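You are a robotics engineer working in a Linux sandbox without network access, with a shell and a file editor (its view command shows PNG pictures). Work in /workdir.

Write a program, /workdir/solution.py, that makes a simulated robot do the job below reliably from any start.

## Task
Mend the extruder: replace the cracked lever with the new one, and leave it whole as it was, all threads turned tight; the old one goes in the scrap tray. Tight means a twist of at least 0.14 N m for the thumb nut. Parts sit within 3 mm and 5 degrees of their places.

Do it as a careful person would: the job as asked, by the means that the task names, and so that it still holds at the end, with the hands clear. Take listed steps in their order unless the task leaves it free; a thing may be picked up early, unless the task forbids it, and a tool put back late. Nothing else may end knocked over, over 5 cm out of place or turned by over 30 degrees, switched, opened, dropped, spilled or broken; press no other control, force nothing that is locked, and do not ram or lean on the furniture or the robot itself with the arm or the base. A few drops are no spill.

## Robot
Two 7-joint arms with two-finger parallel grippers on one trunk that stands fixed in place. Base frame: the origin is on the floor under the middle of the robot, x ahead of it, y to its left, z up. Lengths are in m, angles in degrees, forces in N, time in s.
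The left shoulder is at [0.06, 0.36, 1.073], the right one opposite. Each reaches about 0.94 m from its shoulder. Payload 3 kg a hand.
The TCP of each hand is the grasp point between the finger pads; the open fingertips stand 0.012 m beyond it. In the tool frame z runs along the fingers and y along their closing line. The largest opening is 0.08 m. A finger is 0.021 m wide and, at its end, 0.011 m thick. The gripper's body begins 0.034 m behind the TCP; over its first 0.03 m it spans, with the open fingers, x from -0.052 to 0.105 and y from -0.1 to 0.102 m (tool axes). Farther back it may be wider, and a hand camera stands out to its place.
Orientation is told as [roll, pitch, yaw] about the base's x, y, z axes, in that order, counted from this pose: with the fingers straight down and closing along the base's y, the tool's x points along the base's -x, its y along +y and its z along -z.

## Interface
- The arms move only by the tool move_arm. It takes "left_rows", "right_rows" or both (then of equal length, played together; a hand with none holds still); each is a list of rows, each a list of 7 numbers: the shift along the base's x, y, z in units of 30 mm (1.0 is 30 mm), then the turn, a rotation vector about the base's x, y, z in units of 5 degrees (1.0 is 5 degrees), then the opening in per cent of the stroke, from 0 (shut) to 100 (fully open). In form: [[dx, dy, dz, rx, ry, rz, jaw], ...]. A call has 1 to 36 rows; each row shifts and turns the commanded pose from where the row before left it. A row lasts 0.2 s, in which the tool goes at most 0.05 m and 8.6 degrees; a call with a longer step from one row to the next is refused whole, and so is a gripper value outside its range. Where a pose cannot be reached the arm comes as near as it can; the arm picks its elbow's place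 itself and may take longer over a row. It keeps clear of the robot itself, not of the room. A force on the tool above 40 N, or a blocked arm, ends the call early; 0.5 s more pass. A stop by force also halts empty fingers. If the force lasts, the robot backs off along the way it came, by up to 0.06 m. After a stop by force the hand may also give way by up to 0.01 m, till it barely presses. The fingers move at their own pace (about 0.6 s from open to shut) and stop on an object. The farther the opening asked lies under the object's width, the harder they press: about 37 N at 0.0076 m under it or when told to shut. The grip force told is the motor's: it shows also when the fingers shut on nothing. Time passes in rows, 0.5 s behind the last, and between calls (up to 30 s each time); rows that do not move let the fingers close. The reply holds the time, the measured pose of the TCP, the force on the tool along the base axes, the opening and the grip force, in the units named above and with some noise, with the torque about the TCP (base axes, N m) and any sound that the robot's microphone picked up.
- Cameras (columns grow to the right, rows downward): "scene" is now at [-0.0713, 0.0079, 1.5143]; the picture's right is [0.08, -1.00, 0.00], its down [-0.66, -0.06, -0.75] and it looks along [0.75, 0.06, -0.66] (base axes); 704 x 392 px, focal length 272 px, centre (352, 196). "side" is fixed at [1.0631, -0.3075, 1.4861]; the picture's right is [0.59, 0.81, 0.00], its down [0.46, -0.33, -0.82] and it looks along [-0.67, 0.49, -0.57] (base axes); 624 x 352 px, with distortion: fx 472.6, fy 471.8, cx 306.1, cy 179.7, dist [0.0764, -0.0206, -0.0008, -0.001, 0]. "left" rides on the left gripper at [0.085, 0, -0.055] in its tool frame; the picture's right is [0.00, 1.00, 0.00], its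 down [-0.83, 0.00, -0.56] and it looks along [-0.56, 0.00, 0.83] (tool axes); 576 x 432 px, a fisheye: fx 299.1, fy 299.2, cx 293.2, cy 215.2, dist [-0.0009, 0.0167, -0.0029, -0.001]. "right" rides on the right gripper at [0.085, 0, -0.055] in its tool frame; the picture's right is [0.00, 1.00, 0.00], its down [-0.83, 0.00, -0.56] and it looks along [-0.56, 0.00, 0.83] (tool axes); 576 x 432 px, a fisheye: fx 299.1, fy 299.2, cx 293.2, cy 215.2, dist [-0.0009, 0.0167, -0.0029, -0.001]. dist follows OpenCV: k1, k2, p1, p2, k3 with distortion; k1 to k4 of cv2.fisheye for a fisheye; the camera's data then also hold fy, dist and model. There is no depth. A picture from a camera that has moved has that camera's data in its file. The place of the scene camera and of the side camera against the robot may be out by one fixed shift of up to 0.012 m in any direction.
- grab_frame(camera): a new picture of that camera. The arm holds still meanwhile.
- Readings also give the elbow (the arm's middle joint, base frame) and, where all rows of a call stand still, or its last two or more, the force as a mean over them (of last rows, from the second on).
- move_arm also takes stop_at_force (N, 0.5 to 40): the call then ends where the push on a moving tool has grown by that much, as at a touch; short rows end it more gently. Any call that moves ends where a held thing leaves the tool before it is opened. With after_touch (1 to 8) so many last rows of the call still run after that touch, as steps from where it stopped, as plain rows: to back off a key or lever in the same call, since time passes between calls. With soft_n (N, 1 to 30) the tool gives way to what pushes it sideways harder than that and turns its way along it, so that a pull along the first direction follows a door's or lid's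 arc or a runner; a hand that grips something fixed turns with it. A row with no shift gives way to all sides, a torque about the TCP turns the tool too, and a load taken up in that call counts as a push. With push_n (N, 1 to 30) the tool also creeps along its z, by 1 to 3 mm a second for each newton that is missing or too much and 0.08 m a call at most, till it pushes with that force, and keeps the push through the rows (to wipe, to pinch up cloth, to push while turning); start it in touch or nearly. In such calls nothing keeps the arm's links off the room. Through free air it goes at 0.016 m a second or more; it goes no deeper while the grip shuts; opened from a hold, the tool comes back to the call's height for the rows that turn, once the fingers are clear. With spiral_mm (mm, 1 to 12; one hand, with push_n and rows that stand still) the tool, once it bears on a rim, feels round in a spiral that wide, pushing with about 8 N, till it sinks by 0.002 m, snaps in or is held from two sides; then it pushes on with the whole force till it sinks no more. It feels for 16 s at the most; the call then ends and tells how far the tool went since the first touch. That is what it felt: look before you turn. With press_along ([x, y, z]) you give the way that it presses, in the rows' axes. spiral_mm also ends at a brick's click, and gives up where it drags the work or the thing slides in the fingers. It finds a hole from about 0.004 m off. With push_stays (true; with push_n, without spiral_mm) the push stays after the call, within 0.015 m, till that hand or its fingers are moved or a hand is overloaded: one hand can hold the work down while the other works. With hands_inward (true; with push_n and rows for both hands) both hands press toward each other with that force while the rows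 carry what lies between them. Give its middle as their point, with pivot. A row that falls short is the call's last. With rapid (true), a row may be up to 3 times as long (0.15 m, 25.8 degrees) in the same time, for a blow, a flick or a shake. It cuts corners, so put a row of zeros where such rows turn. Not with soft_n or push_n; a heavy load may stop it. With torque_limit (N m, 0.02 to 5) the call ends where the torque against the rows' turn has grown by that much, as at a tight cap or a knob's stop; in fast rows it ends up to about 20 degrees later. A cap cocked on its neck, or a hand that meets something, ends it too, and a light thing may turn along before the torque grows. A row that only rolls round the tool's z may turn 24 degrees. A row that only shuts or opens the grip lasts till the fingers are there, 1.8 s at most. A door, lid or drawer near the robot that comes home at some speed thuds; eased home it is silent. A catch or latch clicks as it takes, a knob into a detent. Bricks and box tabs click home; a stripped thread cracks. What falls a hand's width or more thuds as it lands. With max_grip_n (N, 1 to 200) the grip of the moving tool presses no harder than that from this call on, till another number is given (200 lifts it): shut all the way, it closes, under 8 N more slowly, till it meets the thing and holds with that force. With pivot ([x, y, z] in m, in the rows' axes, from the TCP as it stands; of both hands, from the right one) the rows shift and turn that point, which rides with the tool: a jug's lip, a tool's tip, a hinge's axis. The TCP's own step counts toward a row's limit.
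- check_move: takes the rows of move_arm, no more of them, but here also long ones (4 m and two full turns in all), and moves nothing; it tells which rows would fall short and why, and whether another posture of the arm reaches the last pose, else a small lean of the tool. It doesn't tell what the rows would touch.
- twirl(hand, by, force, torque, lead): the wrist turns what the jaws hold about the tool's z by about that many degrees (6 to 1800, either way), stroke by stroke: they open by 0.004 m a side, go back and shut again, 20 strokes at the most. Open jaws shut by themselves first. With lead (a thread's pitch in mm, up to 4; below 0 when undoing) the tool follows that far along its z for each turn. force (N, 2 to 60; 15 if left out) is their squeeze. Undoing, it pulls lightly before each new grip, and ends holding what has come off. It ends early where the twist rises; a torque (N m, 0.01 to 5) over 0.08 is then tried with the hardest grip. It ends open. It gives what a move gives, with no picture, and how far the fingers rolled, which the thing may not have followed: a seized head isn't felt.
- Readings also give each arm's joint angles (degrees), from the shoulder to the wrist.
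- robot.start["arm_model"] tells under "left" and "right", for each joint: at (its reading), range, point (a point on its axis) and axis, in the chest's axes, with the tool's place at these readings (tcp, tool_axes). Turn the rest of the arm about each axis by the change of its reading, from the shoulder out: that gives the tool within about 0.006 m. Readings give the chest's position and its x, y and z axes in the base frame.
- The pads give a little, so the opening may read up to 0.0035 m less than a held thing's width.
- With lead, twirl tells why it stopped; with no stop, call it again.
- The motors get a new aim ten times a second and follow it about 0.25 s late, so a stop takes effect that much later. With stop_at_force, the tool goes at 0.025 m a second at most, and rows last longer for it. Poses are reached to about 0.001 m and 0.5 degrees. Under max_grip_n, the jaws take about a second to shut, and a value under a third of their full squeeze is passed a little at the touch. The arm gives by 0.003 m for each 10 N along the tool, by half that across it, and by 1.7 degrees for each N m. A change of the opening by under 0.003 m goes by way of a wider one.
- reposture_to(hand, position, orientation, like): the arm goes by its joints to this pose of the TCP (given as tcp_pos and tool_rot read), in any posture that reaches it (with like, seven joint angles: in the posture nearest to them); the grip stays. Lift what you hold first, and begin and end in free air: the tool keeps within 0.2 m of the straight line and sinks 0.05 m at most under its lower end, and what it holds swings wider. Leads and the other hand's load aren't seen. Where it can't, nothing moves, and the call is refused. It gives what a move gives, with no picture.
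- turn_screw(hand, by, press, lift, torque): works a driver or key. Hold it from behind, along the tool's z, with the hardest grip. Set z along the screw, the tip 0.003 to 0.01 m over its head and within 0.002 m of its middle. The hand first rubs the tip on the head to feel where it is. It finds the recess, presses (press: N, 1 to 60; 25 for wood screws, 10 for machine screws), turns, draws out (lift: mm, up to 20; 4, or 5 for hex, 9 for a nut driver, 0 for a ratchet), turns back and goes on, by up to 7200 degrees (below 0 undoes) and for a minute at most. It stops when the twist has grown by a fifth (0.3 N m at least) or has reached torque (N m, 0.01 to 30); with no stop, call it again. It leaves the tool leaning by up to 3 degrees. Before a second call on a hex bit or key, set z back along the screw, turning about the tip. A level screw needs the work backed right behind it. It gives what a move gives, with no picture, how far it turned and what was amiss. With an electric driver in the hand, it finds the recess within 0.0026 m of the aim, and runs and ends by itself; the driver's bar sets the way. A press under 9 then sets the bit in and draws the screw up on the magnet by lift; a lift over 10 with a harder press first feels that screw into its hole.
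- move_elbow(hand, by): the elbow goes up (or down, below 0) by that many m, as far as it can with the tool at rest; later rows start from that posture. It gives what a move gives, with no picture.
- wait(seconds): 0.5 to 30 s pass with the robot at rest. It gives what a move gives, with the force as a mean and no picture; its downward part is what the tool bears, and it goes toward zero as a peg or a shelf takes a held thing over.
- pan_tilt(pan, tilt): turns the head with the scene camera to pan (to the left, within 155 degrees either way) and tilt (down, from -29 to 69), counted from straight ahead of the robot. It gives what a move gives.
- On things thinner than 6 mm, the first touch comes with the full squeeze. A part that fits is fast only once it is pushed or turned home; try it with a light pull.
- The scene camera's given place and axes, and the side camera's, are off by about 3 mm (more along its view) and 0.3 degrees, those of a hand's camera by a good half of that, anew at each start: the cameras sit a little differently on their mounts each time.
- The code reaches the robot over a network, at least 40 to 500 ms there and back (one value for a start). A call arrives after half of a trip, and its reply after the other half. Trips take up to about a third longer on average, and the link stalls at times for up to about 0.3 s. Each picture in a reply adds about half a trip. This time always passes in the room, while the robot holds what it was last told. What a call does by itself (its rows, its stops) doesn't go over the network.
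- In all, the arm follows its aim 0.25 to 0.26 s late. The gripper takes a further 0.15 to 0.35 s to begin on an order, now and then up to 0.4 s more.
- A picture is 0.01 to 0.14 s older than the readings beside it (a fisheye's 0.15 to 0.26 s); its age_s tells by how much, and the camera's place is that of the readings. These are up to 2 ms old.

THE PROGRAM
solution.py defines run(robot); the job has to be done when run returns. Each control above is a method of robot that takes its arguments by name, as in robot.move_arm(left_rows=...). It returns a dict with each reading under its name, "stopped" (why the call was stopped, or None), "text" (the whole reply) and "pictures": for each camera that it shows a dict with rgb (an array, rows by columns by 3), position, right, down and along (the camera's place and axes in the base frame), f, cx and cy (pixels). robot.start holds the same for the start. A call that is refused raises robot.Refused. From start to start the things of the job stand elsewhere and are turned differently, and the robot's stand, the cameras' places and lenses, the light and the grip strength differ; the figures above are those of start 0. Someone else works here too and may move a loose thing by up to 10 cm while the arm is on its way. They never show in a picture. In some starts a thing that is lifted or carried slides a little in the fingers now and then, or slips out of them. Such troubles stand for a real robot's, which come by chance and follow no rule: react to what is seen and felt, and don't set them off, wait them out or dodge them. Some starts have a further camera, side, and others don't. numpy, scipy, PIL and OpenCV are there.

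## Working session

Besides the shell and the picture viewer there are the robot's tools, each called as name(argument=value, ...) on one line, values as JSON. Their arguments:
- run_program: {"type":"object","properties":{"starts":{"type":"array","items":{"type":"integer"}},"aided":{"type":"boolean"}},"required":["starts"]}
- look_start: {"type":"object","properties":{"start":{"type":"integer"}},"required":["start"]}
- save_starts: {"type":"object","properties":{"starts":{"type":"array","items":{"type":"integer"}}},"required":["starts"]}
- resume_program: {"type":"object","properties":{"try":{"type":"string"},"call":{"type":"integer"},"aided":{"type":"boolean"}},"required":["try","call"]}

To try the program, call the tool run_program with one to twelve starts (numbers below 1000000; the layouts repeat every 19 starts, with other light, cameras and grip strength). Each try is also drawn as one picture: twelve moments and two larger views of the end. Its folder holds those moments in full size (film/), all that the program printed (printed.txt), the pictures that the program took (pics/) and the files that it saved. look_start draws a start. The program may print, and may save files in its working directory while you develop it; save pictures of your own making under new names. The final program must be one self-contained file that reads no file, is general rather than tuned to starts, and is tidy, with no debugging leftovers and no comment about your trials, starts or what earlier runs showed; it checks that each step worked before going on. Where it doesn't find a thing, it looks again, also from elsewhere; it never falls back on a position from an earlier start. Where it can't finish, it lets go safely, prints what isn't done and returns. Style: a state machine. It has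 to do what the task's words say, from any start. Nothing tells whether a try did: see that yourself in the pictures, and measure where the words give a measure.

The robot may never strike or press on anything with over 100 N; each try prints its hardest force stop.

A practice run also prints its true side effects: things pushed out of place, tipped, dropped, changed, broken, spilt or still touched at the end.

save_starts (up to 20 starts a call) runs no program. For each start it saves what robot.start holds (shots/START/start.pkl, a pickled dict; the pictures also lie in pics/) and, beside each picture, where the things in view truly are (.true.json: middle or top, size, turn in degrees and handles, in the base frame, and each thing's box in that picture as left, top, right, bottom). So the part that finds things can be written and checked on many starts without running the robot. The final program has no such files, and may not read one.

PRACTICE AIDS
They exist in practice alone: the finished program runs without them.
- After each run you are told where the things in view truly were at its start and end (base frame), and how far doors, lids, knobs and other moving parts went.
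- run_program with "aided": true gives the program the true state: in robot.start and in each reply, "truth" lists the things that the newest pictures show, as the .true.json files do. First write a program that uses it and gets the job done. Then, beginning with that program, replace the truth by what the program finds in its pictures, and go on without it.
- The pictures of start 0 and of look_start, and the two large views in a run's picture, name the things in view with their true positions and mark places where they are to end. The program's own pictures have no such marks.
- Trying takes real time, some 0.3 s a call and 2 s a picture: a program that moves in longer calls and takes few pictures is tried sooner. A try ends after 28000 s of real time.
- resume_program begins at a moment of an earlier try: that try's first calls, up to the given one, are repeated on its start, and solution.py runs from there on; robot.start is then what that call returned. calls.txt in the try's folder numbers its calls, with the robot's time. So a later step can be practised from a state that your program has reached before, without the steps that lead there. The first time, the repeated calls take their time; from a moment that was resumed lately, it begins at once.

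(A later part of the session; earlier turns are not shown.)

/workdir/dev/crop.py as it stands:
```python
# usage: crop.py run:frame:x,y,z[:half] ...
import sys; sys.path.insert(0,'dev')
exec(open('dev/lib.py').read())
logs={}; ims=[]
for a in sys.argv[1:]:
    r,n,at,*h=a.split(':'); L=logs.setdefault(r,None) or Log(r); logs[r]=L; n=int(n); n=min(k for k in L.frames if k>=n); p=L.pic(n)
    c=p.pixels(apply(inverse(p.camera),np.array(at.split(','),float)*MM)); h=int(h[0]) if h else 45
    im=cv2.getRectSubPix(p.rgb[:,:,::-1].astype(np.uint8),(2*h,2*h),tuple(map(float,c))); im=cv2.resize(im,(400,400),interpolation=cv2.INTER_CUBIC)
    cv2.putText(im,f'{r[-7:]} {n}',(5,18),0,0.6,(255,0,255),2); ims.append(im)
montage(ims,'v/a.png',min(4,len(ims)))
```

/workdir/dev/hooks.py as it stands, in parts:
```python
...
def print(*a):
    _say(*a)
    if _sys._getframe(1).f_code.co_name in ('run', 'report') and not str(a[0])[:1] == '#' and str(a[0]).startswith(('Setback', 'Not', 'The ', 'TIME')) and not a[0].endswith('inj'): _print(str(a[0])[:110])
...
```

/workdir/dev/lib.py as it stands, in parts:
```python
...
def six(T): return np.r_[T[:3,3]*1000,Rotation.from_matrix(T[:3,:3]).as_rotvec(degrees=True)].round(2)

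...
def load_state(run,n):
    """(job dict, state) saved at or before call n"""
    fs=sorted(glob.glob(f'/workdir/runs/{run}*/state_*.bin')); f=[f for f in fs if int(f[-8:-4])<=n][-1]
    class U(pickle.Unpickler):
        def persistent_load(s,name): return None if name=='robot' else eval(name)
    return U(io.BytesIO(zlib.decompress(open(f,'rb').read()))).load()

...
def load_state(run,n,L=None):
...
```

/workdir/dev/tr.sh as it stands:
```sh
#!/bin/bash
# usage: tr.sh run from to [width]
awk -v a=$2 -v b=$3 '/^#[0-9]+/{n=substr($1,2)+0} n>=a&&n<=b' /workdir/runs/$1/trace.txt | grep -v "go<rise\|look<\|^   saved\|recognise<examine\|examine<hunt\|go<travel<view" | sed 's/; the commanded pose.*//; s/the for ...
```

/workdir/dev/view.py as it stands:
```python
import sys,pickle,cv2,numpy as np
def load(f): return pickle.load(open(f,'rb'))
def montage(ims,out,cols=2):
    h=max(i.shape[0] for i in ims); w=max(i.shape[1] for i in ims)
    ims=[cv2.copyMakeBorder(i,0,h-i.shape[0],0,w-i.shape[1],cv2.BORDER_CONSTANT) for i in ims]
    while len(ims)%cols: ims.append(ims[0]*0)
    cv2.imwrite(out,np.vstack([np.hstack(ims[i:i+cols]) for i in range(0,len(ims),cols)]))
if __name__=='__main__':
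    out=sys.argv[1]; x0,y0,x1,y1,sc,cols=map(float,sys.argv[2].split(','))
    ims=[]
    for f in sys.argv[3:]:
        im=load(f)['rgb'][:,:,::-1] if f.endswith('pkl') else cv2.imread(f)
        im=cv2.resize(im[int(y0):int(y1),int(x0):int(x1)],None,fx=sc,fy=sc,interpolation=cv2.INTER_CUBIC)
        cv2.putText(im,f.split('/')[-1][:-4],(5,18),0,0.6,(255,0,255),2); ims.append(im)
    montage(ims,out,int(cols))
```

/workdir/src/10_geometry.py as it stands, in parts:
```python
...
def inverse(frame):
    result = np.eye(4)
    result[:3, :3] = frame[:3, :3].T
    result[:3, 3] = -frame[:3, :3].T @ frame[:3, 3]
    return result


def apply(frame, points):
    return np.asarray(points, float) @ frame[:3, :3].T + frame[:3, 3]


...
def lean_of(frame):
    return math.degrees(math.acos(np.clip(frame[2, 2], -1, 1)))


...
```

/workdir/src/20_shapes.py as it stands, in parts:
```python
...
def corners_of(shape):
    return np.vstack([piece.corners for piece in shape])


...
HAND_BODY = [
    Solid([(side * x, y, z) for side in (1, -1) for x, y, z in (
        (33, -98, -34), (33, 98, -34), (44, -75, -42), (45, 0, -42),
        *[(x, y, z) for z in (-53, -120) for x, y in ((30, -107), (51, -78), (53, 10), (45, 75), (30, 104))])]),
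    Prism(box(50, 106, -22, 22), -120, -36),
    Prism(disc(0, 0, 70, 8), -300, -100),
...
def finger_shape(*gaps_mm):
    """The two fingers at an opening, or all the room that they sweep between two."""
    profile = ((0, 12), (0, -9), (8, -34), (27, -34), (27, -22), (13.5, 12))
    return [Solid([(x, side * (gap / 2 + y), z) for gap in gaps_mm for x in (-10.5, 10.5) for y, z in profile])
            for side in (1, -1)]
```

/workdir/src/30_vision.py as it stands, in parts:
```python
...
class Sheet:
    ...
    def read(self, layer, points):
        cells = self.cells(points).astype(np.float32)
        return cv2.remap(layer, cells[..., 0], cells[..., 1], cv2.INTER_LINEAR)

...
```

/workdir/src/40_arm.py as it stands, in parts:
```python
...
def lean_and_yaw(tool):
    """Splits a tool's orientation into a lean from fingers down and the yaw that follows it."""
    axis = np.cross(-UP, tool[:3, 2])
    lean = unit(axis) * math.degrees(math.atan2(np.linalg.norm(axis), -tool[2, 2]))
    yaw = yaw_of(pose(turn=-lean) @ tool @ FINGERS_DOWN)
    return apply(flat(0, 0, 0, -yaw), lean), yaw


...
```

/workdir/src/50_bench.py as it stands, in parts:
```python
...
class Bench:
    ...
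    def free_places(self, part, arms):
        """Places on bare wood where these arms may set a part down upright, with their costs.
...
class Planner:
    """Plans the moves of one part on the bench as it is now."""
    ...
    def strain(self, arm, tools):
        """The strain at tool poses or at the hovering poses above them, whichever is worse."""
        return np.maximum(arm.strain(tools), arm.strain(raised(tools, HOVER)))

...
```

View /workdir/v/a.png

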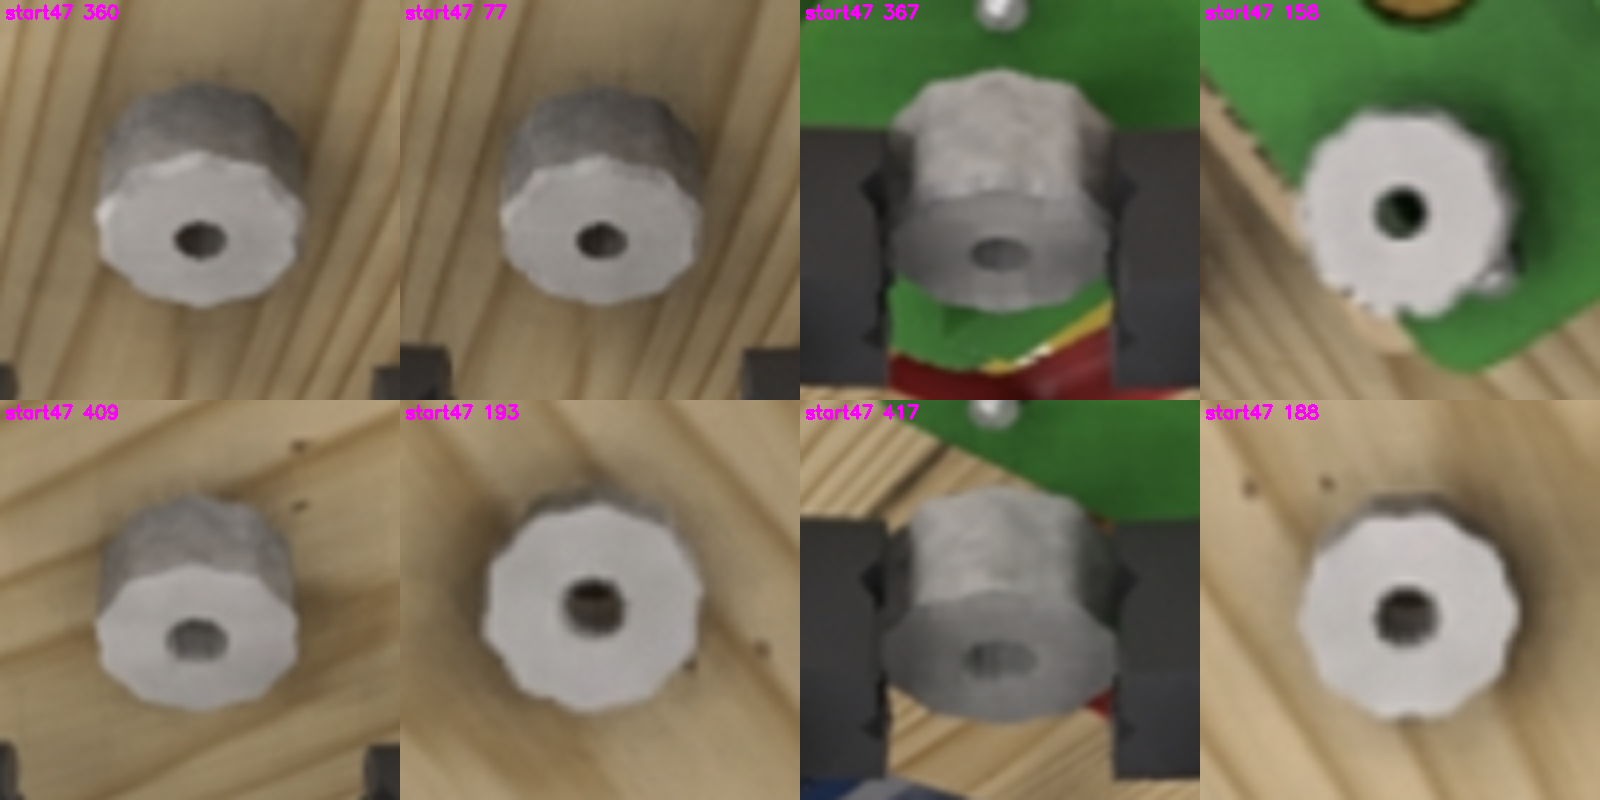

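```bash
cd /workdir && cat runs/022_start64/printed.txt; grep -n "DROP\|Setback" runs/022_start64/trace.txt | cut -c1-100 | head; dev/tr.sh 022_start64 60 200 | tail -42
```

```text
DROP #71 thumb nut uv [-30. -16.  94.]
  found #92 uv [-242.  -83.    9.] lean 90 
DROP #169 cracked lever uv [81. 13. 82.]
  found #187 uv [116.  25.  20.] lean 164 
DROP #195 cracked lever uv [132.  16.  44.]
  found #216 uv [130.  16.  10.] lean 180 
DROP #225 new lever uv [ 7. 61. 70.]
  found #246 uv [ 0. 73.  6.] lean 0 
Setback (tighten the thumb nuts): there is no way to move the thumb nut
Setback (tighten the thumb nuts): there is no way to move the thumb nut
Setback (tighten the thumb nuts): there is no way to move the thumb nut
Setback (tighten the thumb nuts): there is no way to move the thumb nut
Setback (tighten the thumb nuts): there is no way to move the thumb nut
Setback (tighten the thumb nuts): there is no way to move the thumb nut
Setback (withdraw): there is no way to move the thumb nut
Setback (withdraw): there is no way to move the thumb nut
Setback (withdraw): there is no way to move the thumb nut
Setback (withdraw): there is no way to move the thumb nut
Setback (withdraw): there is no way to move the thumb nut
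Not done: tighten the thumb nuts; inspect the work
82:DROP thumb nut uv [-30. -16.  94.]
85:Setback (undo the thumb nuts): inj
216:DROP cracked lever uv [81. 13. 82.]
219:Setback (put the cracked lever in the scrap tray): inj
293:DROP cracked lever uv [132.  16.  44.]
296:Setback (put the cracked lever in the scrap tray): inj
350:DROP new lever uv [ 7. 61. 70.]
353:Setback (fit the new lever): inj
477:Setback (tighten the thumb nuts): there is no way to move the thumb nut
486:Setback (tighten the thumb nuts): there is no way to move the thumb nut
#150 263.8 L shift<set_fingers<take n1 d[0. 0. 0.] r0 | [640.5 109. 987.2] [0.2, -0.3, -135.1] F[-0.07, -0.33, 0.23] T-0.04 g10.7/46 j7 -106
#151 265.9 L shift<take n7 d[ 0. 0. 20.] r0 | [ 640.5 109.1 1007.4] [0.2, -0.3, -135.1] F[0.6, 0.3, -0.8] T0.03 g10.7/46 j7 -107
 plan stopover cover 0.4s cost 3.2 left grip [ 0.31 14. 19.84] lean [0. 0. 0.] yaw 0 -> uv [-150.25 34.17 8.4 ] 15
#152 270.2 L carry<hover n15 d[132.74 84.52 -62.32] r15 | [773.4 193.8 944. ] [0.2, 0.2, -120.3] F[0.3, 0.2, -0.3] T0.02 g10.7/46 j7 -102
 fit check_hold<hover green q 0.75 e 1.1 at [761.26 200.91 932.87] yaw -120.0 lean 0.7 moved [-0.3 -0.02 -0.15 0.01 0.51 0.07]
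 fit check_hold<hover green q 0.75 e 1.1 at [761.29 200.98 932.93] yaw -120.0 lean 0.9 moved [-0.27 -0.05 -0.23 -0.09 0.69 0.09]
#155 273.5 L put<set_aside n5 d[ 0.11 0.07 -19.27] r-0 | [773.3 193.7 924.9] [-0.2, -0.1, -119.9] F[0.1, -0.1, -0.3] T0.03 g10.7/46 j7 -101
#156 275.3 L shift<sink<put n6 d[ 0. 0. -7.08] r0 | [773.3 193.7 920.2] [-0.2, -0.2, -119.8] F[1.4, 0.7, 0.2] T-0.03 g10.7/46 j7 -101 STOP stopped in row 6 (left hand): FORCE
#157 276.9 L shift<set_fingers<let_go n1 d[0. 0. 0.] r0 | [773.3 193.5 920.2] [0.2, -0.5, -119.9] F[0.0, 0.24, 0.11] T0.01 g17.6/0 j7 -102
#158 278.3 L shift<let_go<put n4 d[ 0. 0. 28.] r0 | [773.1 193.7 948.1] [0.2, -0.5, -119.8] F[-0.2, 1.2, -0.1] T0.01 g17.6/0 j7 -102
 fit recognise<sight<put green q 0.92 e 1.5 at [761.05 200.96 908.58] yaw -119.9 lean 0.0 moved [-0.09 0.2 -0.07 0.04 -0.03 0.11]
Put the cracked lever in the scrap tray
 plan direct cracked lever 0.3s cost 0.2 left grip [72.5 0. 13. ] lean [0. 0. 0.] yaw 0 -> uv [128.15 13.13 9.29] -54
#162 283.5 L go<travel<take n6 d[-168.96 -121.83 -1.35] r-15 | [ 604.7 70.9 1024.2] [-0.3, 0.2, -135.3] F[-0.7, -0.4, -0.4] T0.0 g21.9/0 j7 -102
#163 284.6 L go<travel<take n2 d[ -0.76 0.67 -28.95] r0 | [603.8 71.9 995.2] [-0.1, -0.4, -135.3] F[0.5, -0.3, 0.4] T0.01 g21.9/0 j7 -102
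 fit recognise<sight<take yellow q 0.78 e 1.4 at [627.08 97.1 960.38] yaw -135.2 lean 0.0 moved [ 0.23 -0.26 0.14 0.03 -0.02 -0.02]
#166 287.9 L go<take n6 d[ 0.46 -0.59 -27.94] r0 | [604.3 71.8 966.9] [0.2, 0.0, -135.3] F[0.5, -0.1, 0.1] T0.05 g21.9/0 j7 -101
#167 289.2 L shift<set_fingers<take n1 d[0. 0. 0.] r0 | [604.3 72. 967. ] [0.2, 0.0, -135.3] F[0.24, 0.14, 0.04] T0.0 g9.9/46 j7 -101
#168 291.2 L shift<take n7 d[ 0. 0. 20.] r0 | [603.8 71.8 987.3] [0.2, 0.0, -135.3] F[-0.2, 0.7, 0.4] T-0.02 g9.9/46 j7 -102
 plan direct cracked lever 0.0s cost 0.1 left grip [72.06 0. 12.54] lean [0. 0. 0.] yaw 0 -> uv [128.15 13.13 9.29] -54
DROP cracked lever uv [81. 13. 82.]
#169 293.9 L carry<hover<scrap_old_lever n8 d[-58.56 -52.19 -34.94] r-8 | [545.6 19.2 951.8] [0.2, 0.2, -142.8] F[-0.3, 0.3, 1.4] T-0.01 g11.8/0 j7 -101
#170 294.9 L shift<carry<hover n1 d[0. 0. 0.] r0 | [545.3 18.9 952. ] [0.2, 0.2, -142.7] F[0.05, 0.1, 0.05] T0.05 g0.3/35 j7 -101
Setback (put the cracked lever in the scrap tray): inj
Recover
#171 296.2 L shift<set_fingers<recover n1 d[0. 0. 0.] r0 | [545.4 18.9 952. ] [0.2, 0.2, -142.7] F[-0.02, -0.01, -0.14] T0.01 g6.0/0 j7 -101
Put the cracked lever in the scrap tray
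 plan direct cracked lever 0.7s cost 3.6 left grip [51.95 0. -7.92] lean [ 0. -172.04 0. ] yaw 180 -> uv [131.64 15.65 9.3 ] -54
#188 355.0 L go<travel<take n9 d[29.91 -6.45 -3.95] r43 | [ 555.2 6.3 1026.1] [-8.5, 21.4, -128.2] F[-0.1, -0.3, -0.1] T-0.02 g21.6/0 j7 -71
#189 356.7 L go<travel<take n5 d[ 0.11 0.15 -67.78] r0 | [554.9 6.2 957.3] [-8.1, 21.5, -127.9] F[0.6, -0.1, -0.1] T-0.03 g21.6/0 j7 -66
 fit recognise<sight<take yellow q 0.88 e 1.9 at [565.36 19.58 919.99] yaw -127.1 lean 164.4 moved [-0.23 -0.15 0.08 -0.03 0.01 -0.25]
#192 360.1 L go<take n6 d[ 0.23 0.04 -27.29] r-0 | [554.9 6.3 931. ] [-8.1, 21.5, -128.4] F[1.3, -0.7, -0.3] T0.0 g21.6/0 j7 -65
#193 361.4 L shift<set_fingers<take n1 d[0. 0. 0.] r0 | [554.8 6.3 930.9] [-8.1, 21.5, -128.4] F[-0.23, -0.02, 0.09] T0.02 g9.9/46 j7 -65
#194 362.8 L shift<take n4 d[ 0. 0. 20.] r0 | [554.8 6.4 950.7] [-8.1, 21.4, -128.4] F[-0.6, -0.7, 0.2] T0.0 g9.9/46 j7 -66
 plan direct cracked lever 0.0s cost 0.1 left grip [51.92 0. -8.5 ] lean [ 0. -172.04 0. ] yaw 180 -> uv [131.64 15.65 9.3 ] -54
DROP cracked lever uv [132. 16. 44.]
#195 367.1 L carry<hover<scrap_old_lever n17 d[-19.87 13.3 8.32] r-63 | [535.2 19.8 958.7] [0.2, 7.9, 170.7] F[-0.03, -0.08, -0.01] T-0.01 g11.9/0 j7 -138
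#196 368.3 L shift<carry<hover n1 d[0. 0. 0.] r0 | [535.2 19.8 958.7] [0.2, 7.9, 170.7] F[-0.18, -0.4, -0.22] T0.02 g0.0/35 j7 -138
Setback (put the cracked lever in the scrap tray): inj
Recover
#197 369.6 L shift<set_fingers<recover n1 d[0. 0. 0.] r0 | [535.2 19.8 958.7] [0.2, 7.9, 170.7] F[0.06, 0.12, 0.16] T0.02 g5.9/0 j7 -138
Put the cracked lever in the scrap tray
```

```bash
cd /workdir && sed -n 455,486p runs/022_start64/trace.txt | cut -c1-210; python3 - <<'E'
exec(open('dev/lib.py').read())
import glob
d,s=load_state('022_start64',9999); b=d['bench']
n=[p for p in b.nuts if p.arm][0]
print(n.held, n.width, six(n.arm.tool), lean_of(n.place))
P=Planner(b,n,{n.arm:0}); G=b.free_places(n,[n.arm]); print(len(G), collections.Counter(round(lean_of(p)) for c,p in G))
T=np.array([p for c,p in G])@inverse(n.held); st=P.strain(n.arm,T); print((st<np.inf).sum())
for t,(c,p),s in list(zip(T,G,st))[::60]: print(round(c,1), round(lean_of(p)), lean_and_yaw(t), s, apply(t,corners_of(HAND_BODY))[:,2].min()-b.level, apply(t,corners_of(finger_shape(20)))[:,2].min()-b.level)
E
```

```text
   saved at call 291 before FIT_NUTS
   plan direct thumb nut 0.2s cost inf None
   plan stopover thumb nut 9.6s cost 17.8 left grip [0.   4.48 6.63] lean [-0. 82.  0.] yaw 90 -> uv [-172.74  -11.15   10.29] 105
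#292 543.1 L go<rise<travel n1 d[ 0.    0.   10.15] r0 | [ 640.5  109.6 1024.9] [0.2, 0.3, -135.2] F[-0.2, -0.1, -0.1] T0.01 g30.5/0 j3 24 j7 -106
#293 545.2 L go<travel<take n7 d[104.37 239.3    0.35] r-35 | [ 744.6  349.1 1023.7] [0.1, -8.2, -169.8] F[-0.2, -0.3, 0.7] T0.0 g30.5/0 j3 21 j7 -164
#294 547.0 L go<travel<take n6 d[  0.27  -0.2  -81.68] r0 | [744.5 349.  943.6] [-0.1, -8.2, -169.6] F[-0.5, -0.2, 0.8] T0.05 g30.5/0 j3 20 j7 -163
#296  L look<take<carry_out
   fit recognise<sight<take grey q 0.65 e 0.4 at [743.52 349.04 909.6 ] yaw 99.2 lean 90.0 moved [-0.73  0.25  0.06  0.   -0.01 -1.05]
#297 550.4 L go<take<carry_out n6 d[ -0.36   0.04 -29.62] r-1 | [743.9 349.6 914.1] [-0.1, -7.7, -170.6] F[-0.2, 0.3, -0.1] T-0.02 g30.5/0 j3 20 j7 -163
#298 551.4 L shift<set_fingers<take n1 d[0. 0. 0.] r0 | [743.9 349.8 914. ] [-0.1, -7.7, -170.6] F[0.09, 0.02, 0.06] T0.0 g19.7/46 j3 20 j7 -163
#299 552.9 L shift<take<carry_out n4 d[ 0.  0. 20.] r0 | [743.7 349.5 933.6] [-0.1, -7.7, -170.6] F[1.2, 0.2, -0.5] T0.01 g19.7/46 j3 20 j7 -163
   saved at call 299 before FIT_NUTS
   plan direct thumb nut 0.0s cost inf None
   plan stopover thumb nut 8.3s cost 13.6 left grip [0.   4.5  6.47] lean [-0. 82.  0.] yaw 90 -> uv [-217.92  -33.92   10.29] -75
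#300 566.1 L carry<hover<carry_out n19 d[ 15.86 -55.57   4.9 ] r51 | [760.  293.6 940. ] [-0.1, 47.2, -120.1] F[-0.2, -0.5, 0.9] T0.01 g19.7/46 j3 -9 j7 -67
#302  L look<check_hold<hover
   fit check_hold<hover<carry_out grey q 0.48 e -0.0 at [761.28 296.05 936.03] yaw 150.0 lean 34.9 moved [-1.09 -0.01 -0.13  0.    0.02 -0.01]
   fit check_hold<hover<carry_out grey q 0.71 e 0.5 at [761.38 296.16 942.03] yaw 150.0 lean 32.1 moved [ 3.19  0.01 -4.09  0.03  2.78 -0.05]
   saved at call 302 before FIT_NUTS
   plan direct thumb nut 0.0s cost inf None
   plan stopover thumb nut 1.2s cost inf None
   plan direct thumb nut 0.7s cost inf None
Setback (tighten the thumb nuts): there is no way to move the thumb nut
Recover
   saved at call 302 before RECOVER
#303 572.1 L shift<is_held_back<recover n6 d[0. 0. 8.] r0 | [760.4 293.7 946.2] [-0.1, 47.1, -120.1] F[-0.4, -0.2, 0.7] T-0.01 g19.7/45 j3 -9 j7 -68
Tighten the thumb nuts
   saved at call 303 before FIT_NUTS
   plan direct thumb nut 0.0s cost inf None
   plan stopover thumb nut 1.2s cost inf None
   plan direct thumb nut 0.8s cost inf None
Setback (tighten the thumb nuts): there is no way to move the thumb nut
[[-0.001 -0.187  0.982 -0.002]
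 [-1.     0.001 -0.001  0.   ]
 [-0.    -0.982 -0.187  0.002]
 [ 0.     0.     0.     1.   ]] 0.0195 [ 760.2   294.4   985.6  -127.18  -73.34  -55.38] 32.11617823611656
2116 Counter({0: 1235, 35: 881})
374
1.2 0 (array([-0.058, 79.216,  0.   ]), 149.92899881916367) inf -0.047484676692318706 -0.010007886338181837
1.6 0 (array([-0.058, 79.216,  0.   ]), 89.92899881916367) inf -0.047484676692318706 -0.010007886338181837
2.0 0 (array([-0.058, 79.216,  0.   ]), 89.92899881916367) inf -0.047484676692318706 -0.010007886338181837
2.1 0 (array([-0.058, 79.216,  0.   ]), 89.92899881916367) inf -0.047484676692318706 -0.010007886338181837
2.2 0 (array([-0.058, 79.216,  0.   ]), 29.928998819163667) inf -0.047484676692318706 -0.010007886338181837
2.3 0 (array([-0.058, 79.216,  0.   ]), 179.92899881916367) inf -0.047484676692318706 -0.010007886338181837
2.4 0 (array([-0.058, 79.216,  0.   ]), -30.071001180836372) inf -0.047484676692318706 -0.010007886338181837
2.8 0 (array([-0.058, 79.216,  0.   ]), -30.071001180836372) inf -0.047484676692318706 -0.010007886338181837
3.3 0 (array([-0.058, 79.216,  0.   ]), -150.07100118083636) inf -0.047484676692318706 -0.010007886338181837
3.6 0 (array([-0.058, 79.216,  0.   ]), -120.07100118083633) inf -0.047484676692318706 -0.010007886338181837
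4.1 0 (array([-0.058, 79.216,  0.   ]), 179.92899881916367) inf -0.047484676692318706 -0.010007886338181837
4.4 0 (array([-0.058, 79.216,  0.   ]), 89.92899881916367) inf -0.047484676692318706 -0.010007886338181837
4.7 0 (array([-0.058, 79.216,  0.   ]), -90.07100118083635) inf -0.047484676692318706 -0.010007886338181837
4.9 0 (array([-0.058, 79.216,  0.   ]), 59.92899881916363) inf -0.047484676692318706 -0.010007886338181837
5.2 0 (array([-0.058, 79.216,  0.   ]), 29.928998819163667) inf -0.047484676692318706 -0.010007886338181837
5.8 0 (array([-0.058, 79.216,  0.   ]), -60.07100118083633) inf -0.047484676692318706 -0.010007886338181837
6.4 0 (array([-0.058, 79.216,  0.   ]), 119.92899881916367) inf -0.047484676692318706 -0.010007886338181837
7.0 0 (array([-0.058, 79.216,  0.   ]), -0.07100118083634964) inf -0.047484676692318706 -0.010007886338181837
8.7 0 (array([-0.058, 79.216,  0.   ]), -90.07100118083635) inf -0.047484676692318706 -0.010007886338181837
9.1 35 (array([-0.014, 44.216,  0.   ]), -60.058972094593535) inf 0.006814381893930355 -0.00783407669289915
9.6 0 (array([-0.058, 79.216,  0.   ]), -60.07100118083633) inf -0.047484676692318706 -0.010007886338181837
10.1 35 (array([-0.014, 44.216,  0.   ]), -60.058972094593535) inf 0.006814381893930355 -0.00783407669289915
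10.4 35 (array([-0.014, 44.216,  0.   ]), 89.94102790540646) 0.8856733932101299 0.006814381893930355 -0.00783407669289915
10.7 35 (array([-0.014, 44.216,  0.   ]), 89.94102790540646) 0.8791863010408312 0.006814381893930355 -0.00783407669289915
11.1 0 (array([-0.058, 79.216,  0.   ]), -30.071001180836372) inf -0.047484676692318706 -0.010007886338181837
11.5 35 (array([-0.014, 44.216,  0.   ]), -90.05897209459356) inf 0.006814381893930355 -0.00783407669289915
11.6 35 (array([-0.014, 44.216,  0.   ]), -120.05897209459353) 0.3648570318965804 0.006814381893930355 -0.00783407669289915
11.8 35 (array([-0.014, 44.216,  0.   ]), -120.05897209459353) 0.4179624502498597 0.006814381893930355 -0.00783407669289915
12.0 35 (array([-0.014, 44.216,  0.   ]), 59.94102790540643) 0.8601714915082468 0.006814381893930355 -0.00783407669289915
12.3 35 (array([-0.014, 44.216,  0.   ]), -0.0589720945935547) inf 0.006814381893930355 -0.00783407669289915
12.9 35 (array([-0.014, 44.216,  0.   ]), -150.05897209459354) 0.3152959762336243 0.006814381893930355 -0.00783407669289915
13.5 35 (array([-0.014, 44.216,  0.   ]), -120.05897209459353) 0.8664981606233615 0.006814381893930355 -0.00783407669289915
14.2 35 (array([-0.014, 44.216,  0.   ]), -150.05897209459354) 0.16110079912087055 0.006814381893930355 -0.00783407669289915
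16.1 35 (array([-0.014, 44.216,  0.   ]), -60.058972094593535) inf 0.006814381893930355 -0.00783407669289915
17.7 35 (array([-0.014, 44.216,  0.   ]), 149.94102790540643) inf 0.006814381893930355 -0.00783407669289915
18.9 35 (array([-0.014, 44.216,  0.   ]), 149.94102790540643) inf 0.006814381893930355 -0.00783407669289915
```

```bash
cd /workdir && cat runs/022_start46/printed.txt; dev/tr.sh 022_start46 183 260 | cut -c1-200 | head -50
```

```text
Setback (lift off the cover): the cover has slipped out
  found #158 uv [-200.  -28.    8.] lean 0 
DROP #167 cracked lever uv [26. 48. 82.]
  found #185 uv [23. 12. 64.] lean 54 
NOT FOUND cracked lever
TIME CAP
 plan direct cracked lever 0.0s cost inf None
 plan stopover cracked lever 0.2s cost inf None
 plan direct cracked lever 0.0s cost inf None
#186 387.5 L go<travel<drag n10 d[ 40.44 6.36 -50.34] r80 | [ 657.7 57.8 1025.7] [-0.1, -0.2, -90.1] F[-0.9, -1.3, -0.2] T0.02 g0.3/26 j7 -59
#187 388.6 L go<travel<drag n2 d[ 0.64 0.66 -26.82] r0 | [658.8 59. 998.8] [-0.1, -0.2, -90.3] F[-0.1, -0.6, 0.5] T-0.01 g0.3/26 j7 -59
#188 391.6 L shift<drag<right n14 d[ 0. 0. -20.] r0 | [659.3 58.7 986.1] [-0.1, -0.2, -90.3] F[0.9, 0.3, 0.5] T-0.01 g0.3/26 j7 -59 STOP stopped in row 11 (left hand): FORCE
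#189 394.4 L shift<drag<right n10 d[-25.98 -15. 0. ] r0 | [632.5 43.7 982.4] [0.1, -0.2, -89.8] F[-0.6, 0.0, 3.5] T0.02 g0.3/26 j7 -56
#190 395.7 L shift<drag<right n3 d[ 0. 0. 28.] r0 | [ 632.3 43.9 1009.6] [0.0, -0.2, -89.8] F[-0.7, -0.2, -0.1] T-0.03 g0.3/26 j7 -56
TIME CAP
.
```

```bash
cd /workdir && cat runs/022_start67/printed.txt; dev/tr.sh 022_start67 279 302 | cut -c1-200 | head -30; cat runs/022_start68/printed.txt;  dev/tr.sh 022_start68 212 260 | cut -c1-200 | head -50
```

```text
DROP #120 thumb nut uv [ 29. -16.  98.]
  found #138 uv [ 30. -16.  82.] lean 0 (30, -16, 73)
DROP #171 cover uv [118. -36.  55.]
  found #189 uv [121. -35.  19.] lean 15 
DROP #261 cover uv [15. -4. 96.]
  found #280 uv [ 32. -15.  70.] lean 23 
Setback (refit the cover): the fingers missed the cover
  found #304 uv [ 32. -15.  71.] lean 23 
Setback (refit the cover): the fingers missed the cover
  found #328 uv [ 32. -15.  70.] lean 23 
Setback (refit the cover): the fingers missed the cover
  found #354 uv [ 32. -15.  71.] lean 23 
Setback (refit the cover): the fingers missed the cover
  found #379 uv [ 32. -15.  71.] lean 23 
Setback (refit the cover): the fingers missed the cover
Not done: refit the cover; tighten the thumb nuts; inspect the work
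 plan direct cover 0.1s cost 4.9 left grip [-0.42 14. 30.55] lean [ 0. -1.26 0. ] yaw 0 -> uv [ 0. 0. 75.4] 0
 plan stopover cover 1.1s cost 10.9 left grip [-5.68 14. 29.69] lean [ 0. -17.26 0. ] yaw 0 -> uv [175.06 68. 8.4 ] 75
#281 585.1 L go<travel<take n19 d[-39.09 -5.81 -54.85] r-134 | [ 669.8 30.8 1026.7] [20.9, 7.3, -132.3] F[-0.8, 0.4, -0.1] T-0.01 g22.6/0 j7 -96
#282 586.0 L go<travel<take n1 d[ 0.61 -0.41 -2.97] r-0 | [ 670.5 30. 1023.5] [20.9, 7.3, -132.2] F[0.1, 0.5, 0.0] T0.01 g22.6/0 j7 -96
 fit recognise<sight<take green q 0.97 e 1.8 at [668.67 36.26 970.62] yaw -131.9 lean 22.5 moved [-0.18 -0.03 0.37 -0.03 0.1 -0.04]
#285 589.8 L go<take n6 d[ -0.23 0.37 -27.7 ] r-0 | [670.3 30.9 995.5] [21.1, 7.0, -132.5] F[0.3, 0.2, 0.5] T0.0 g22.6/0 j7 -95
#286 591.1 L shift<set_fingers<take n1 d[0. 0. 0.] r0 | [670.2 30.8 995.4] [21.1, 7.0, -132.5] F[0.01, 0.36, 0.02] T0.01 g0.0/32 j7 -95
#287 592.4 L shift<set_fingers<take n1 d[0. 0. 0.] r0 | [670.2 30.8 995.3] [21.1, 7.0, -132.5] F[0.05, -0.11, 0.17] T-0.02 g22.9/0 j7 -95
Setback (refit the cover): the fingers missed the cover
Recover
Refit the cover
DROP #70 thumb nut uv [-78. -25.  66.]
  found #91 uv [-64. -25.   6.] lean 0 
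DROP #136 thumb nut uv [-23. -23.  97.]
  found #154 uv [  1. -19.  78.] lean 0 
DROP #164 thumb nut uv [-80. -30.  87.]
  found #182 uv [-73. -30.  17.] lean 0 
DROP #192 cover uv [-1.  1. 97.]
  found #213 uv [-10. 118.   6.] lean 163 
Setback (refit the cover): the fingers missed the cover
  found #313 uv [-10. 118.   6.] lean 163 
Setback (refit the cover): the fingers missed the cover
  found #345 uv [-10. 117.   6.] lean 163 
Setback (refit the cover): the fingers missed the cover
  found #378 uv [-10. 118.   5.] lean 163 
Setback (refit the cover): the fingers missed the cover
  found #412 uv [-13. 103.   6.] lean 163 
Setback (refit the cover): the fingers missed the cover
  found #446 uv [-15.  98.   6.] lean 163 
Setback (refit the cover): stopped in row 32 (left hand): the held thing left the tool; the commanded pose is 
Not done: refit the cover; tighten the thumb nuts; inspect the work
Put the cracked lever in the scrap tray
 plan direct cracked lever 0.5s cost 0.2 left grip [72.5 0. 13. ] lean [0. 0. 0.] yaw 0 -> uv [122.92 11.1 9.37] 38
#215 366.7 L go<travel<take n5 d[-78.28 36.15 -0.2 ] r35 | [ 569. -35.6 1026.2] [0.2, 0.2, -135.2] F[0.6, -0.2, -0.4] T0.0 g22.0/0 j7 -88
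#216 368.7 L go<travel<take n3 d[ -0.08 0.65 -30.8 ] r0 | [567.5 -33.7 994.8] [-0.1, -0.2, -135.2] F[0.3, 0.3, 0.2] T0.0 g22.0/0 j7 -88
 fit recognise<sight<take yellow q 0.75 e 1.2 at [591.65 -8.84 960.55] yaw -134.9 lean 0.0 moved [-0.13 0.28 0.15 0.01 0.01 0.18]
#219 370.9 L go<take n1 d[ 1.47 -1.04 0.65] r0 | [569.9 -34.4 995.5] [-0.1, 0.4, -134.8] F[-0.7, 0.7, -0.6] T0.01 g22.0/0 j7 -87
#220 372.7 L go<take n6 d[ -1.03 -0.34 -27.95] r-0 | [569.1 -35.2 966.9] [0.2, 0.0, -134.8] F[-0.8, 0.2, 0.1] T0.0 g22.0/0 j7 -86
#221 373.9 L shift<set_fingers<take n1 d[0. 0. 0.] r0 | [569.1 -35.3 966.9] [0.2, 0.0, -134.8] F[0.2, -0.25, -0.41] T-0.01 g9.8/40 j7 -86
#222 375.9 L shift<take n7 d[ 0. 0. 20.] r0 | [569.2 -34.6 987.7] [0.2, -0.1, -134.8] F[0.4, 0.7, -0.2] T0.0 g9.7/40 j7 -87
 plan direct cracked lever 0.0s cost 0.1 left grip [72.67 0. 12.35] lean [0. 0. 0.] yaw 0 -> uv [122.92 11.1 9.37] 38
#223 379.6 L carry<hover<scrap_old_lever n14 d[-54.78 -81.91 -36.55] r38 | [ 514.1 -116.8 951. ] [0.3, -0.1, -96.9] F[-0.2, -0.8, -0.5] T-0.02 g9.8/40 j7 -41
 fit check_hold<hover<scrap_old_lever yellow q 0.36 e -0.7 at [516.6 -81.79 944.09] yaw -97.2 lean 0.3 moved [ 0.25 -0.02 0.33 -0.06 -0.11 0.16]
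 fit check_hold<hover<scrap_old_lever yellow q 0.83 e 1.5 at [516.63 -82.29 937.95] yaw -97.3 lean 8.8 moved [ 1.11 0.02 1.35 -0.02 -8.73 0.24]
 plan direct cracked lever 0.0s cost 0.2 left grip [73.97 -0.01 13.52] lean [0. 8.73 0. ] yaw 0 -> uv [122.92 11.1 9.37] 38
#226 383.0 L carry<hover<scrap_old_lever n5 d[-0.15 -1.21 1.43] r1 | [ 514.3 -118.2 952.7] [0.2, 8.6, -96.1] F[-0.2, 0.1, 0.2] T-0.01 g9.9/40 j7 -36
 fit check_hold<hover<scrap_old_lever yellow q 0.83 e 1.5 at [516.24 -81.92 945.37] yaw -96.4 lean 0.3 moved [ 0.33 0.04 -0.18 -0. -0.08 -0.01]
 fit check_hold<hover<scrap_old_lever yellow q 0.84 e 1.6 at [516.23 -81.94 945.37] yaw -96.3 lean 0.5 moved [ 0.38 0.05 -0.35 -0.02 -0.34 -0.04]
 fit recognise<sight<scrap_old_lever red q 0.97 e 0.9 at [518.48 -83.7 910.85] yaw 83.1 lean 0.2 moved [ 0.27 0.39 0.67 0.06 -0.01 -0.25]
#229 386.8 L put<scrap_old_lever<g n8 d[ 0. 0.4 -30.07] r-1 | [ 513.6 -117.6 922.4] [0.1, 9.0, -96.5] F[-0.4, 0.5, 0.4] T0.0 g9.9/40 j7 -36
#230 388.3 L shift<sink<put n6 d[ 0. 0. -6.89] r0 | [ 513.7 -117.5 919.3] [0.1, 9.2, -96.6] F[-0.2, 0.0, -1.0] T0.01 g9.9/40 j7 -35 STOP stopped in row 4 (left hand): FORCE
#231 389.5 L shift<sink<put n4 d[ 0. 0. -4.05] r0 | [ 513.8 -117.4 919.2] [0.1, 9.2, -96.6] F[0.5, 0.2, 1.5] T0.04 g9.9/40 j7 -35 STOP stopped in row 3 (left hand): FORCE
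#232 390.7 L shift<set_fingers<let_go n1 d[0. 0. 0.] r0 | [ 513.8 -117.3 919.1] [0.2, 8.7, -96.5] F[0.13, 0.1, 0.54] T-0.03 g16.7/0 j7 -36
#233 392.1 L shift<let_go<put n4 d[ 0. 0. 28.] r0 | [ 514. -117.8 947.5] [0.2, 8.7, -96.6] F[0.5, 0.1, 0.3] T0.01 g16.7/0 j7 -36
 fit recognise<sight<put yellow q 0.80 e 1.4 at [515.92 -81.4 910.54] yaw -96.7 lean 0.0 moved [-0.12 -0.24 0.14 -0.04 -0. 0.18]
Fit the new lever
 plan direct new lever 1.8s cost 7.3 right grip [84.14 0. 16.64] lean [ 0. 30. 0.] yaw 0 -> uv [18.07 12.85 60. ] 0
 plan stopover new lever 1.6s cost 7.9 right grip [84.14 0. 16.64] lean [ 0. 30. 0.] yaw 0 -> uv [-195.6 -52.94 6. ] -15
#237 401.8 L go<park<use n15 d[-125.7 517.6 225.2] r97 | [ 386.5 398.5 1250.9] [0.0, 0.2, 0.0] F[0.5, 0.1, -0.3] T-0.01 g16.7/0 j7 -6
 calibrated right q 0.87 mount [ 1.45 0.19 -1.13 -0.19 0.06 0.1 ] extruder [ 594.87 12.41 900.09 -0. -0. -135.06] from [ 595.5 12.74 900.4 -0. -0. -135.08]
#255 432.0 R go<travel<take n33 d[109.85 39.53 -2.31] r-234 | [ 684.8 49.5 1024.5] [-0.5, 29.7, -43.7] F[0.9, -0.4, -0.5] T0.01 g22.3/0 j7 71
#256 433.8 R go<travel<take n6 d[ 0.75 -0.27 -79.86] r-0 | [685.8 48.9 945.2] [0.2, 30.0, -43.7] F[-0.5, 0.2, 0.2] T0.01 g22.3/0 j7 67
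 fit recognise<sight<take orange q 0.79 e 1.3 at [650.52 79.36 905.96] yaw -43.8 lean 0.1 moved [-0.31 -0.2 0.02 0.02 0. 0.02]
#259 437.1 R go<take n6 d[ -0.85 0.03 -28.15] r0 | [684.4 50.3 916.1] [0.1, 30.0, -43.8] F[0.2, -0.3, 0.5] T-0.02 g22.3/0 j7 66
#260 438.1 R shift<align<take n2 d[ 0.85 -1.27 0. ] r0 | [685.5 48.1 916.4] [0.2, 30.0, -43.8] F[0.3, 0.4, -0.3] T-0.04 g22.3/0 j7 66
```

```bash
cd /workdir && dev/tr.sh 022_start68 274 297 | cut -c1-210 | head -40; dev/tr.sh 022_start68 446 480 | cut -c1-210 | head -24
```

```text
#274 467.9 R feel_round<insert<fit n1 d[0. 0. 0.] r0 | [561.8 -43.7 970.4] [0.5, 30.4, -134.1] F[-1.82, -1.62, 0.96] T0.01 g9.7/40 j7 -170 STOP stopped in row 1 (right hand): it sank and bea
 fit check_hold<insert<fit orange q 0.74 e 1.2 at [591.37 -9.73 960.4 ] yaw -134.3 lean 0.8 moved [-0.27 -0.18 -0.39 0.03 0.2 -0.08]
 fit check_hold<insert<fit orange q 0.79 e 1.2 at [592.02 -9.09 960.73] yaw -134.3 lean 2.6 moved [ 2.51 -0.12 -2.08 0.04 -3.03 -0.15]
#277 470.8 R shift<set_fingers<let_go n1 d[0. 0. 0.] r0 | [561.8 -43.7 970.3] [0.5, 30.4, -134.1] F[0.01, -0.16, 0.18] T-0.02 g16.8/0 j7 -170
#278 472.1 R shift<let_go<insert n4 d[ 0. 0. 28.] r0 | [561.2 -43.7 997.7] [0.5, 30.4, -134.1] F[0.3, -0.7, -0.1] T0.02 g16.8/0 j7 -173
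 fit sits<insert<fit orange q 0.82 e 1.3 at [591.91 -9.29 960.15] yaw -134.3 lean 1.0 moved [ 0.75 0.16 0.06 -0.41 0.9 0.71]
Refit the cover
 plan direct cover 0.3s cost inf None
 plan stopover cover 0.5s cost inf None
 plan direct cover 0.3s cost inf None
#282 477.2 R raise_elbow<park<use | [ 561.2 -43.5 1026.3] [0.5, 30.4, -134.1] F[0.3, -0.1, 0.7] T-0.03 g16.8/0 j7 -184 !right hand out of reach, approached as far as the arm can: row 1
#283 484.2 R go<park<use n32 d[-171.3 -356.6 226.6] r-226 | [ 389.3 -397.8 1252.1] [0.1, 0.0, 0.1] F[-0.2, 0.4, 0.3] T-0.01 g16.8/0 j7 22
#284 485.0 L go<park<use n1 d[3.4 1.4 2. ] r0 | [ 390. 400. 1253.3] [0.1, 0.2, -0.1] F[0.5, -0.4, -0.5] T-0.02 g16.7/0 j7 -6
#285 486.4 R raise_elbow<travel<take | [ 389.1 -398.2 1252. ] [0.1, 0.1, 0.4] F[-0.8, 0.2, 0.0] T0.0 g16.8/0 j7 6 !right hand out of reach, approached as far as the arm can: row 1
#286 489.6 R go<travel<take n13 d[ 295.8 325.02 -218.98] r37 | [ 687.1 -73.5 1033.6] [18.0, -20.8, 34.2] F[-0.4, -0.6, 0.3] T-0.03 g66.5/0 j7 -49
#287 492.2 R go<travel<take n6 d[ -2.2 0.32 -76.94] r0 | [682.1 -72.2 957.1] [18.0, -20.9, 34.6] F[0.3, -0.1, 0.1] T0.02 g66.5/0 j7 -56
 fit recognise<sight<take green q 0.97 e 1.6 at [685.54 -63.49 905.66] yaw -139.0 lean 163.3 moved [-0.39 -0.27 -0.28 0.02 0.01 -0.24]
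#290 495.2 R go<take<right n1 d[ 2.38 -1.16 -0.72] r-0 | [685.1 -74.1 956.2] [18.1, -20.9, 34.6] F[-0.2, 0.3, -0.3] T0.01 g66.5/0 j7 -56
#291 497.0 R go<take<right n6 d[ -0.62 0.64 -27.82] r-0 | [683.9 -73.3 929.6] [17.8, -21.2, 34.2] F[-0.3, -0.1, -0.6] T-0.02 g66.5/0 j7 -58
#292 498.5 R shift<set_fingers<take n1 d[0. 0. 0.] r0 | [684. -73.7 929.2] [17.5, -21.0, 34.3] F[-0.04, -0.15, -0.09] T-0.01 g0.2/31 j7 -58
#293 499.9 R shift<set_fingers<take n1 d[0. 0. 0.] r0 | [684. -73.7 929.2] [17.5, -21.1, 34.3] F[-0.1, 0.07, -0.2] T-0.01 g66.4/0 j7 -58
Setback (refit the cover): the fingers missed the cover
Recover
Refit the cover
#295 502.7 R raise_elbow<travel<view | [ 684.8 -74. 1033.2] [17.4, -21.0, 34.3] F[-0.1, -0.6, 0.5] T-0.04 g66.4/0 j7 -42 !right hand out of reach, approached as far as the arm can: row 1
 plan direct cover 0.5s cost inf None
 plan stopover cover 0.7s cost inf None
 plan direct cover 0.5s cost inf None
#448 780.6 R raise_elbow<park<use | [ 715.6 -45.6 1025.4] [0.0, -0.1, 0.0] F[0.0, 0.4, 0.6] T0.0 g79.9/0 j7 18 !right hand out of reach, approached as far as the arm can: row 1
#449 784.0 R go<park<use n14 d[-325.7 -354.5 227.5] r0 | [ 389.6 -399.4 1250.6] [0.3, -0.2, 0.2] F[-0.4, -0.3, -0.1] T-0.03 g79.9/0 j7 22
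#450 789.2 L go<travel<take n23 d[ 300.88 -445.92 -220.21] r-156 | [ 691.2 -46.2 1032.8] [-18.3, 21.0, -159.9] F[-0.6, -0.7, 0.7] T0.03 g67.2/0 j7 -109
#451 791.0 L go<travel<take n6 d[ 0.08 0.18 -76.32] r-0 | [691.5 -46.7 957.1] [-17.8, 20.9, -160.1] F[-0.5, 0.6, 0.0] T0.01 g67.2/0 j7 -105
 fit recognise<sight<take green q 1.00 e 1.6 at [675.53 -46.17 905.75] yaw -153.2 lean 163.3 moved [ 0.38 0.33 -0.05 0. 0.02 0.13]
#454 794.3 L go<take<right n6 d[ 0.57 0.85 -28.68] r0 | [691.6 -45.5 927.6] [-17.8, 20.9, -159.6] F[-0.1, 0.0, -0.1] T0.02 g67.2/0 j7 -103
#455 795.8 L shift<set_fingers<take n1 d[0. 0. 0.] r0 | [691.8 -45.2 927.6] [-17.8, 20.9, -159.6] F[-0.02, -0.03, -0.15] T-0.01 g54.8/41 j7 -104
#456 797.2 L shift<take<right n4 d[ 0. 0. 20.] r0 | [691.9 -45.3 947.3] [-17.8, 20.9, -159.6] F[-1.0, 0.8, -0.1] T0.0 g54.8/40 j7 -104
 plan direct cover 0.0s cost inf None
 plan stopover cover 0.2s cost inf None
 plan direct cover 0.0s cost inf None
#457 805.7 L carry<hover<right n33 d[ -75.27 -102.35 116.59] r95 | [ 616.5 -146.7 1035.6] [-1.2, -55.6, -73.7] F[-1.0, -0.4, 0.4] T0.05 g0.0/30 j7 -82 STOP stopped in row 32 (left hand): the
Setback (refit the cover): stopped in row 32 (left hand): the held thing left the tool
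Recover
#458 806.7 L shift<set_fingers<recover n1 d[0. 0. 0.] r0 | [ 617. -146.5 1034.6] [-1.3, -55.6, -73.6] F[0.11, -0.21, 0.01] T-0.02 g6.0/0 j7 -82
Withdraw
#460 811.3 L go<park<withdraw n16 d[-227. 547. 180.9] r74 | [ 388.8 401.1 1253.3] [-0.1, -0.1, 0.0] F[0.0, 0.2, -0.5] T0.02 g6.0/0 j7 -21
Done
Not done: refit the cover; tighten the thumb nuts; inspect the work
.
```

```bash
cd /workdir && python3 dev/crop.py 022_start46:181:644,45,960:120 022_start46:184:644,45,960:120 022_start46:192:644,40,944:90 022_start46:195:644,40,944:90 022_start46:198:644,40,944:90 022_start46:201:644,40,944:110 022_start46:204:644,40,944:110 022_start46:207:644,40,944:110; awk '/^#191/,0' runs/022_start46/trace.txt | grep "fit\|look" | cut -c1-140 | head -40; cat dev/t27.py
```

```text
#194  L look<view<view_by_any_arm
#197  L look<view<view_by_any_arm
#200  L look<view<view_by_any_arm
#203  L look<view<view_by_any_arm
#206  L look<view<view_by_any_arm
#209  L look<view<view_by_any_arm
#212  L look<view<view_by_any_arm
#215  L look<view<view_by_any_arm
   fit examine<hunt<is_known yellow q 0.30 e -1.6 at [641.68  37.01 945.88] yaw 46.2 lean 93.9 moved [ 0.92 -0.41  0.6   1.95  1.97  9.28]
   fit recognise<examine<hunt yellow q 0.05 e -3.6 at [640.45  37.96 945.28] yaw 30.0 lean 90.0 moved [-0.32  0.54  0.    0.    0.    2.21]
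#218  L look<view<view_by_any_arm
#221  L look<view<view_by_any_arm
#224  L look<view<view_by_any_arm
#227  L look<view<view_by_any_arm
#230  L look<view<view_by_any_arm
   fit examine<hunt<is_known yellow q 0.34 e -1.2 at [821.9  -25.53 931.61] yaw -27.1 lean 130.5 moved [-0.17  1.18  0.01  6.82 -6.23 -7.85]
   fit examine<hunt<is_known yellow q 0.36 e -0.9 at [819.69 -29.2  929.28] yaw -26.1 lean 48.9 moved [-1.    1.39  0.21  6.48 -5.47 -6.73]
   fit examine<hunt<is_known yellow q 0.39 e -0.7 at [824.81 -30.88 924.71] yaw 149.6 lean 140.8 moved [ 5.14 -1.12 -6.   -4.35 -1.61 -1.92]
   fit examine<hunt<is_known yellow q 0.30 e -1.2 at [824.03 -26.55 928.48] yaw 151.6 lean 42.3 moved [ 2.53 -0.27 -2.9   2.5  -4.6  -5.55]
   fit examine<hunt<is_known yellow q 0.26 e -1.7 at [817.6  -23.27 936.21] yaw -27.7 lean 127.7 moved [ 1.65  1.28 -2.62 -2.81 -1.71  4.29]
   fit recognise<examine<hunt yellow q 0.11 e -3.8 at [817.97 -23.97 931.58] yaw -34.9 lean 180.0 moved [-4.1   2.75 -0.01 -0.01 -0.02 -0.08
   fit recognise<examine<hunt yellow q 0.11 e -3.8 at [817.41 -28.19 929.05] yaw -35.3 lean 0.0 moved [-3.29  2.41 -0.02 -0.01 -0.01 -1.21]
   fit recognise<examine<hunt yellow q 0.05 e -4.3 at [819.45 -28.58 930.72] yaw 150.7 lean 180.0 moved [-0.22  1.17  0.    0.    0.   -0.84
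   fit recognise<examine<hunt yellow q 0.08 e -4.0 at [820.07 -25.33 931.35] yaw 147.5 lean 0.0 moved [-1.43  0.96 -0.02  0.    0.01 -1.96]
   fit recognise<examine<hunt yellow q 0.09 e -4.0 at [813.04 -22.68 938.82] yaw -46.7 lean 180.0 moved [-2.91  1.88 -0.01 -0.01 -0.01 -0.24
#233  L look<view<view_by_any_arm
#236  L look<view<view_by_any_arm
#239  L look<view<view_by_any_arm
#242  L look<view<view_by_any_arm
#245  L look<view<view_by_any_arm
#248  L look<view<view_by_any_arm
# replays the hunts of runs with saved states
import sys,time; sys.path.insert(0,'dev')
exec(open('dev/lib.py').read())
def hunts(run):
    out=[]; cur=None; last=0
    for l in open(glob.glob(f'runs/{run}*')[0]+'/trace.txt'):
        m=re.match(r'\s+saved at call (\d+)',l)
        if m: last=int(m.group(1)); cur=None
        m=re.match(r'#(\d+)  [LR] look<view<view_by_any',l)
        if m:
            if cur is None: cur=(last,[]); out.append(cur)
            cur[1].append(int(m.group(1)))
    return [h for h in out if len(h[1])>=5]
def tell(part,pl): return f'{(apply(pl,part.middle)*1000).round(1)} yaw {yaw_of(pl):.0f} lean {lean_of(pl):.1f}'
if __name__=='__main__':
  for run in sys.argv[1:]:
    L=Log(run)
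    for n,fr in hunts(run):
        d,state=load_state(run,n); b=d['bench']; lost=[p for p in b.parts if p.lost]
        if not lost: continue
        part=lost[0]; P=[L.pic(k) for k in fr[:3]]; t=time.time()
        for p in P: p.arm.woods=[]
        S=b.suspects(part,P,np.r_[part.centre[:2],b.level]); print(run,n,part.name,len(fr),'frames; suspects',len(S),S and tell(part,S[0]),'%.0fs'%(time.time()-t))
        if S:
            pt=apply(S[0],part.middle); near=[s for s in S if np.linalg.norm(apply(s,part.middle)-pt)<.02]
            close=[L.pic(k) for k in fr[3:5]]; w=d['worker']; t=time.time()
            if w.examine(part,close,near): print('      ->',tell(part,part.place),part.seat or '','q %.2f'%fit(close,part.shape,part.place,b.scene(part),(.1,)*6,reaches=(2,)).quality,'%.0fs'%(time.time()-t))
            else: print('      -> no')
```

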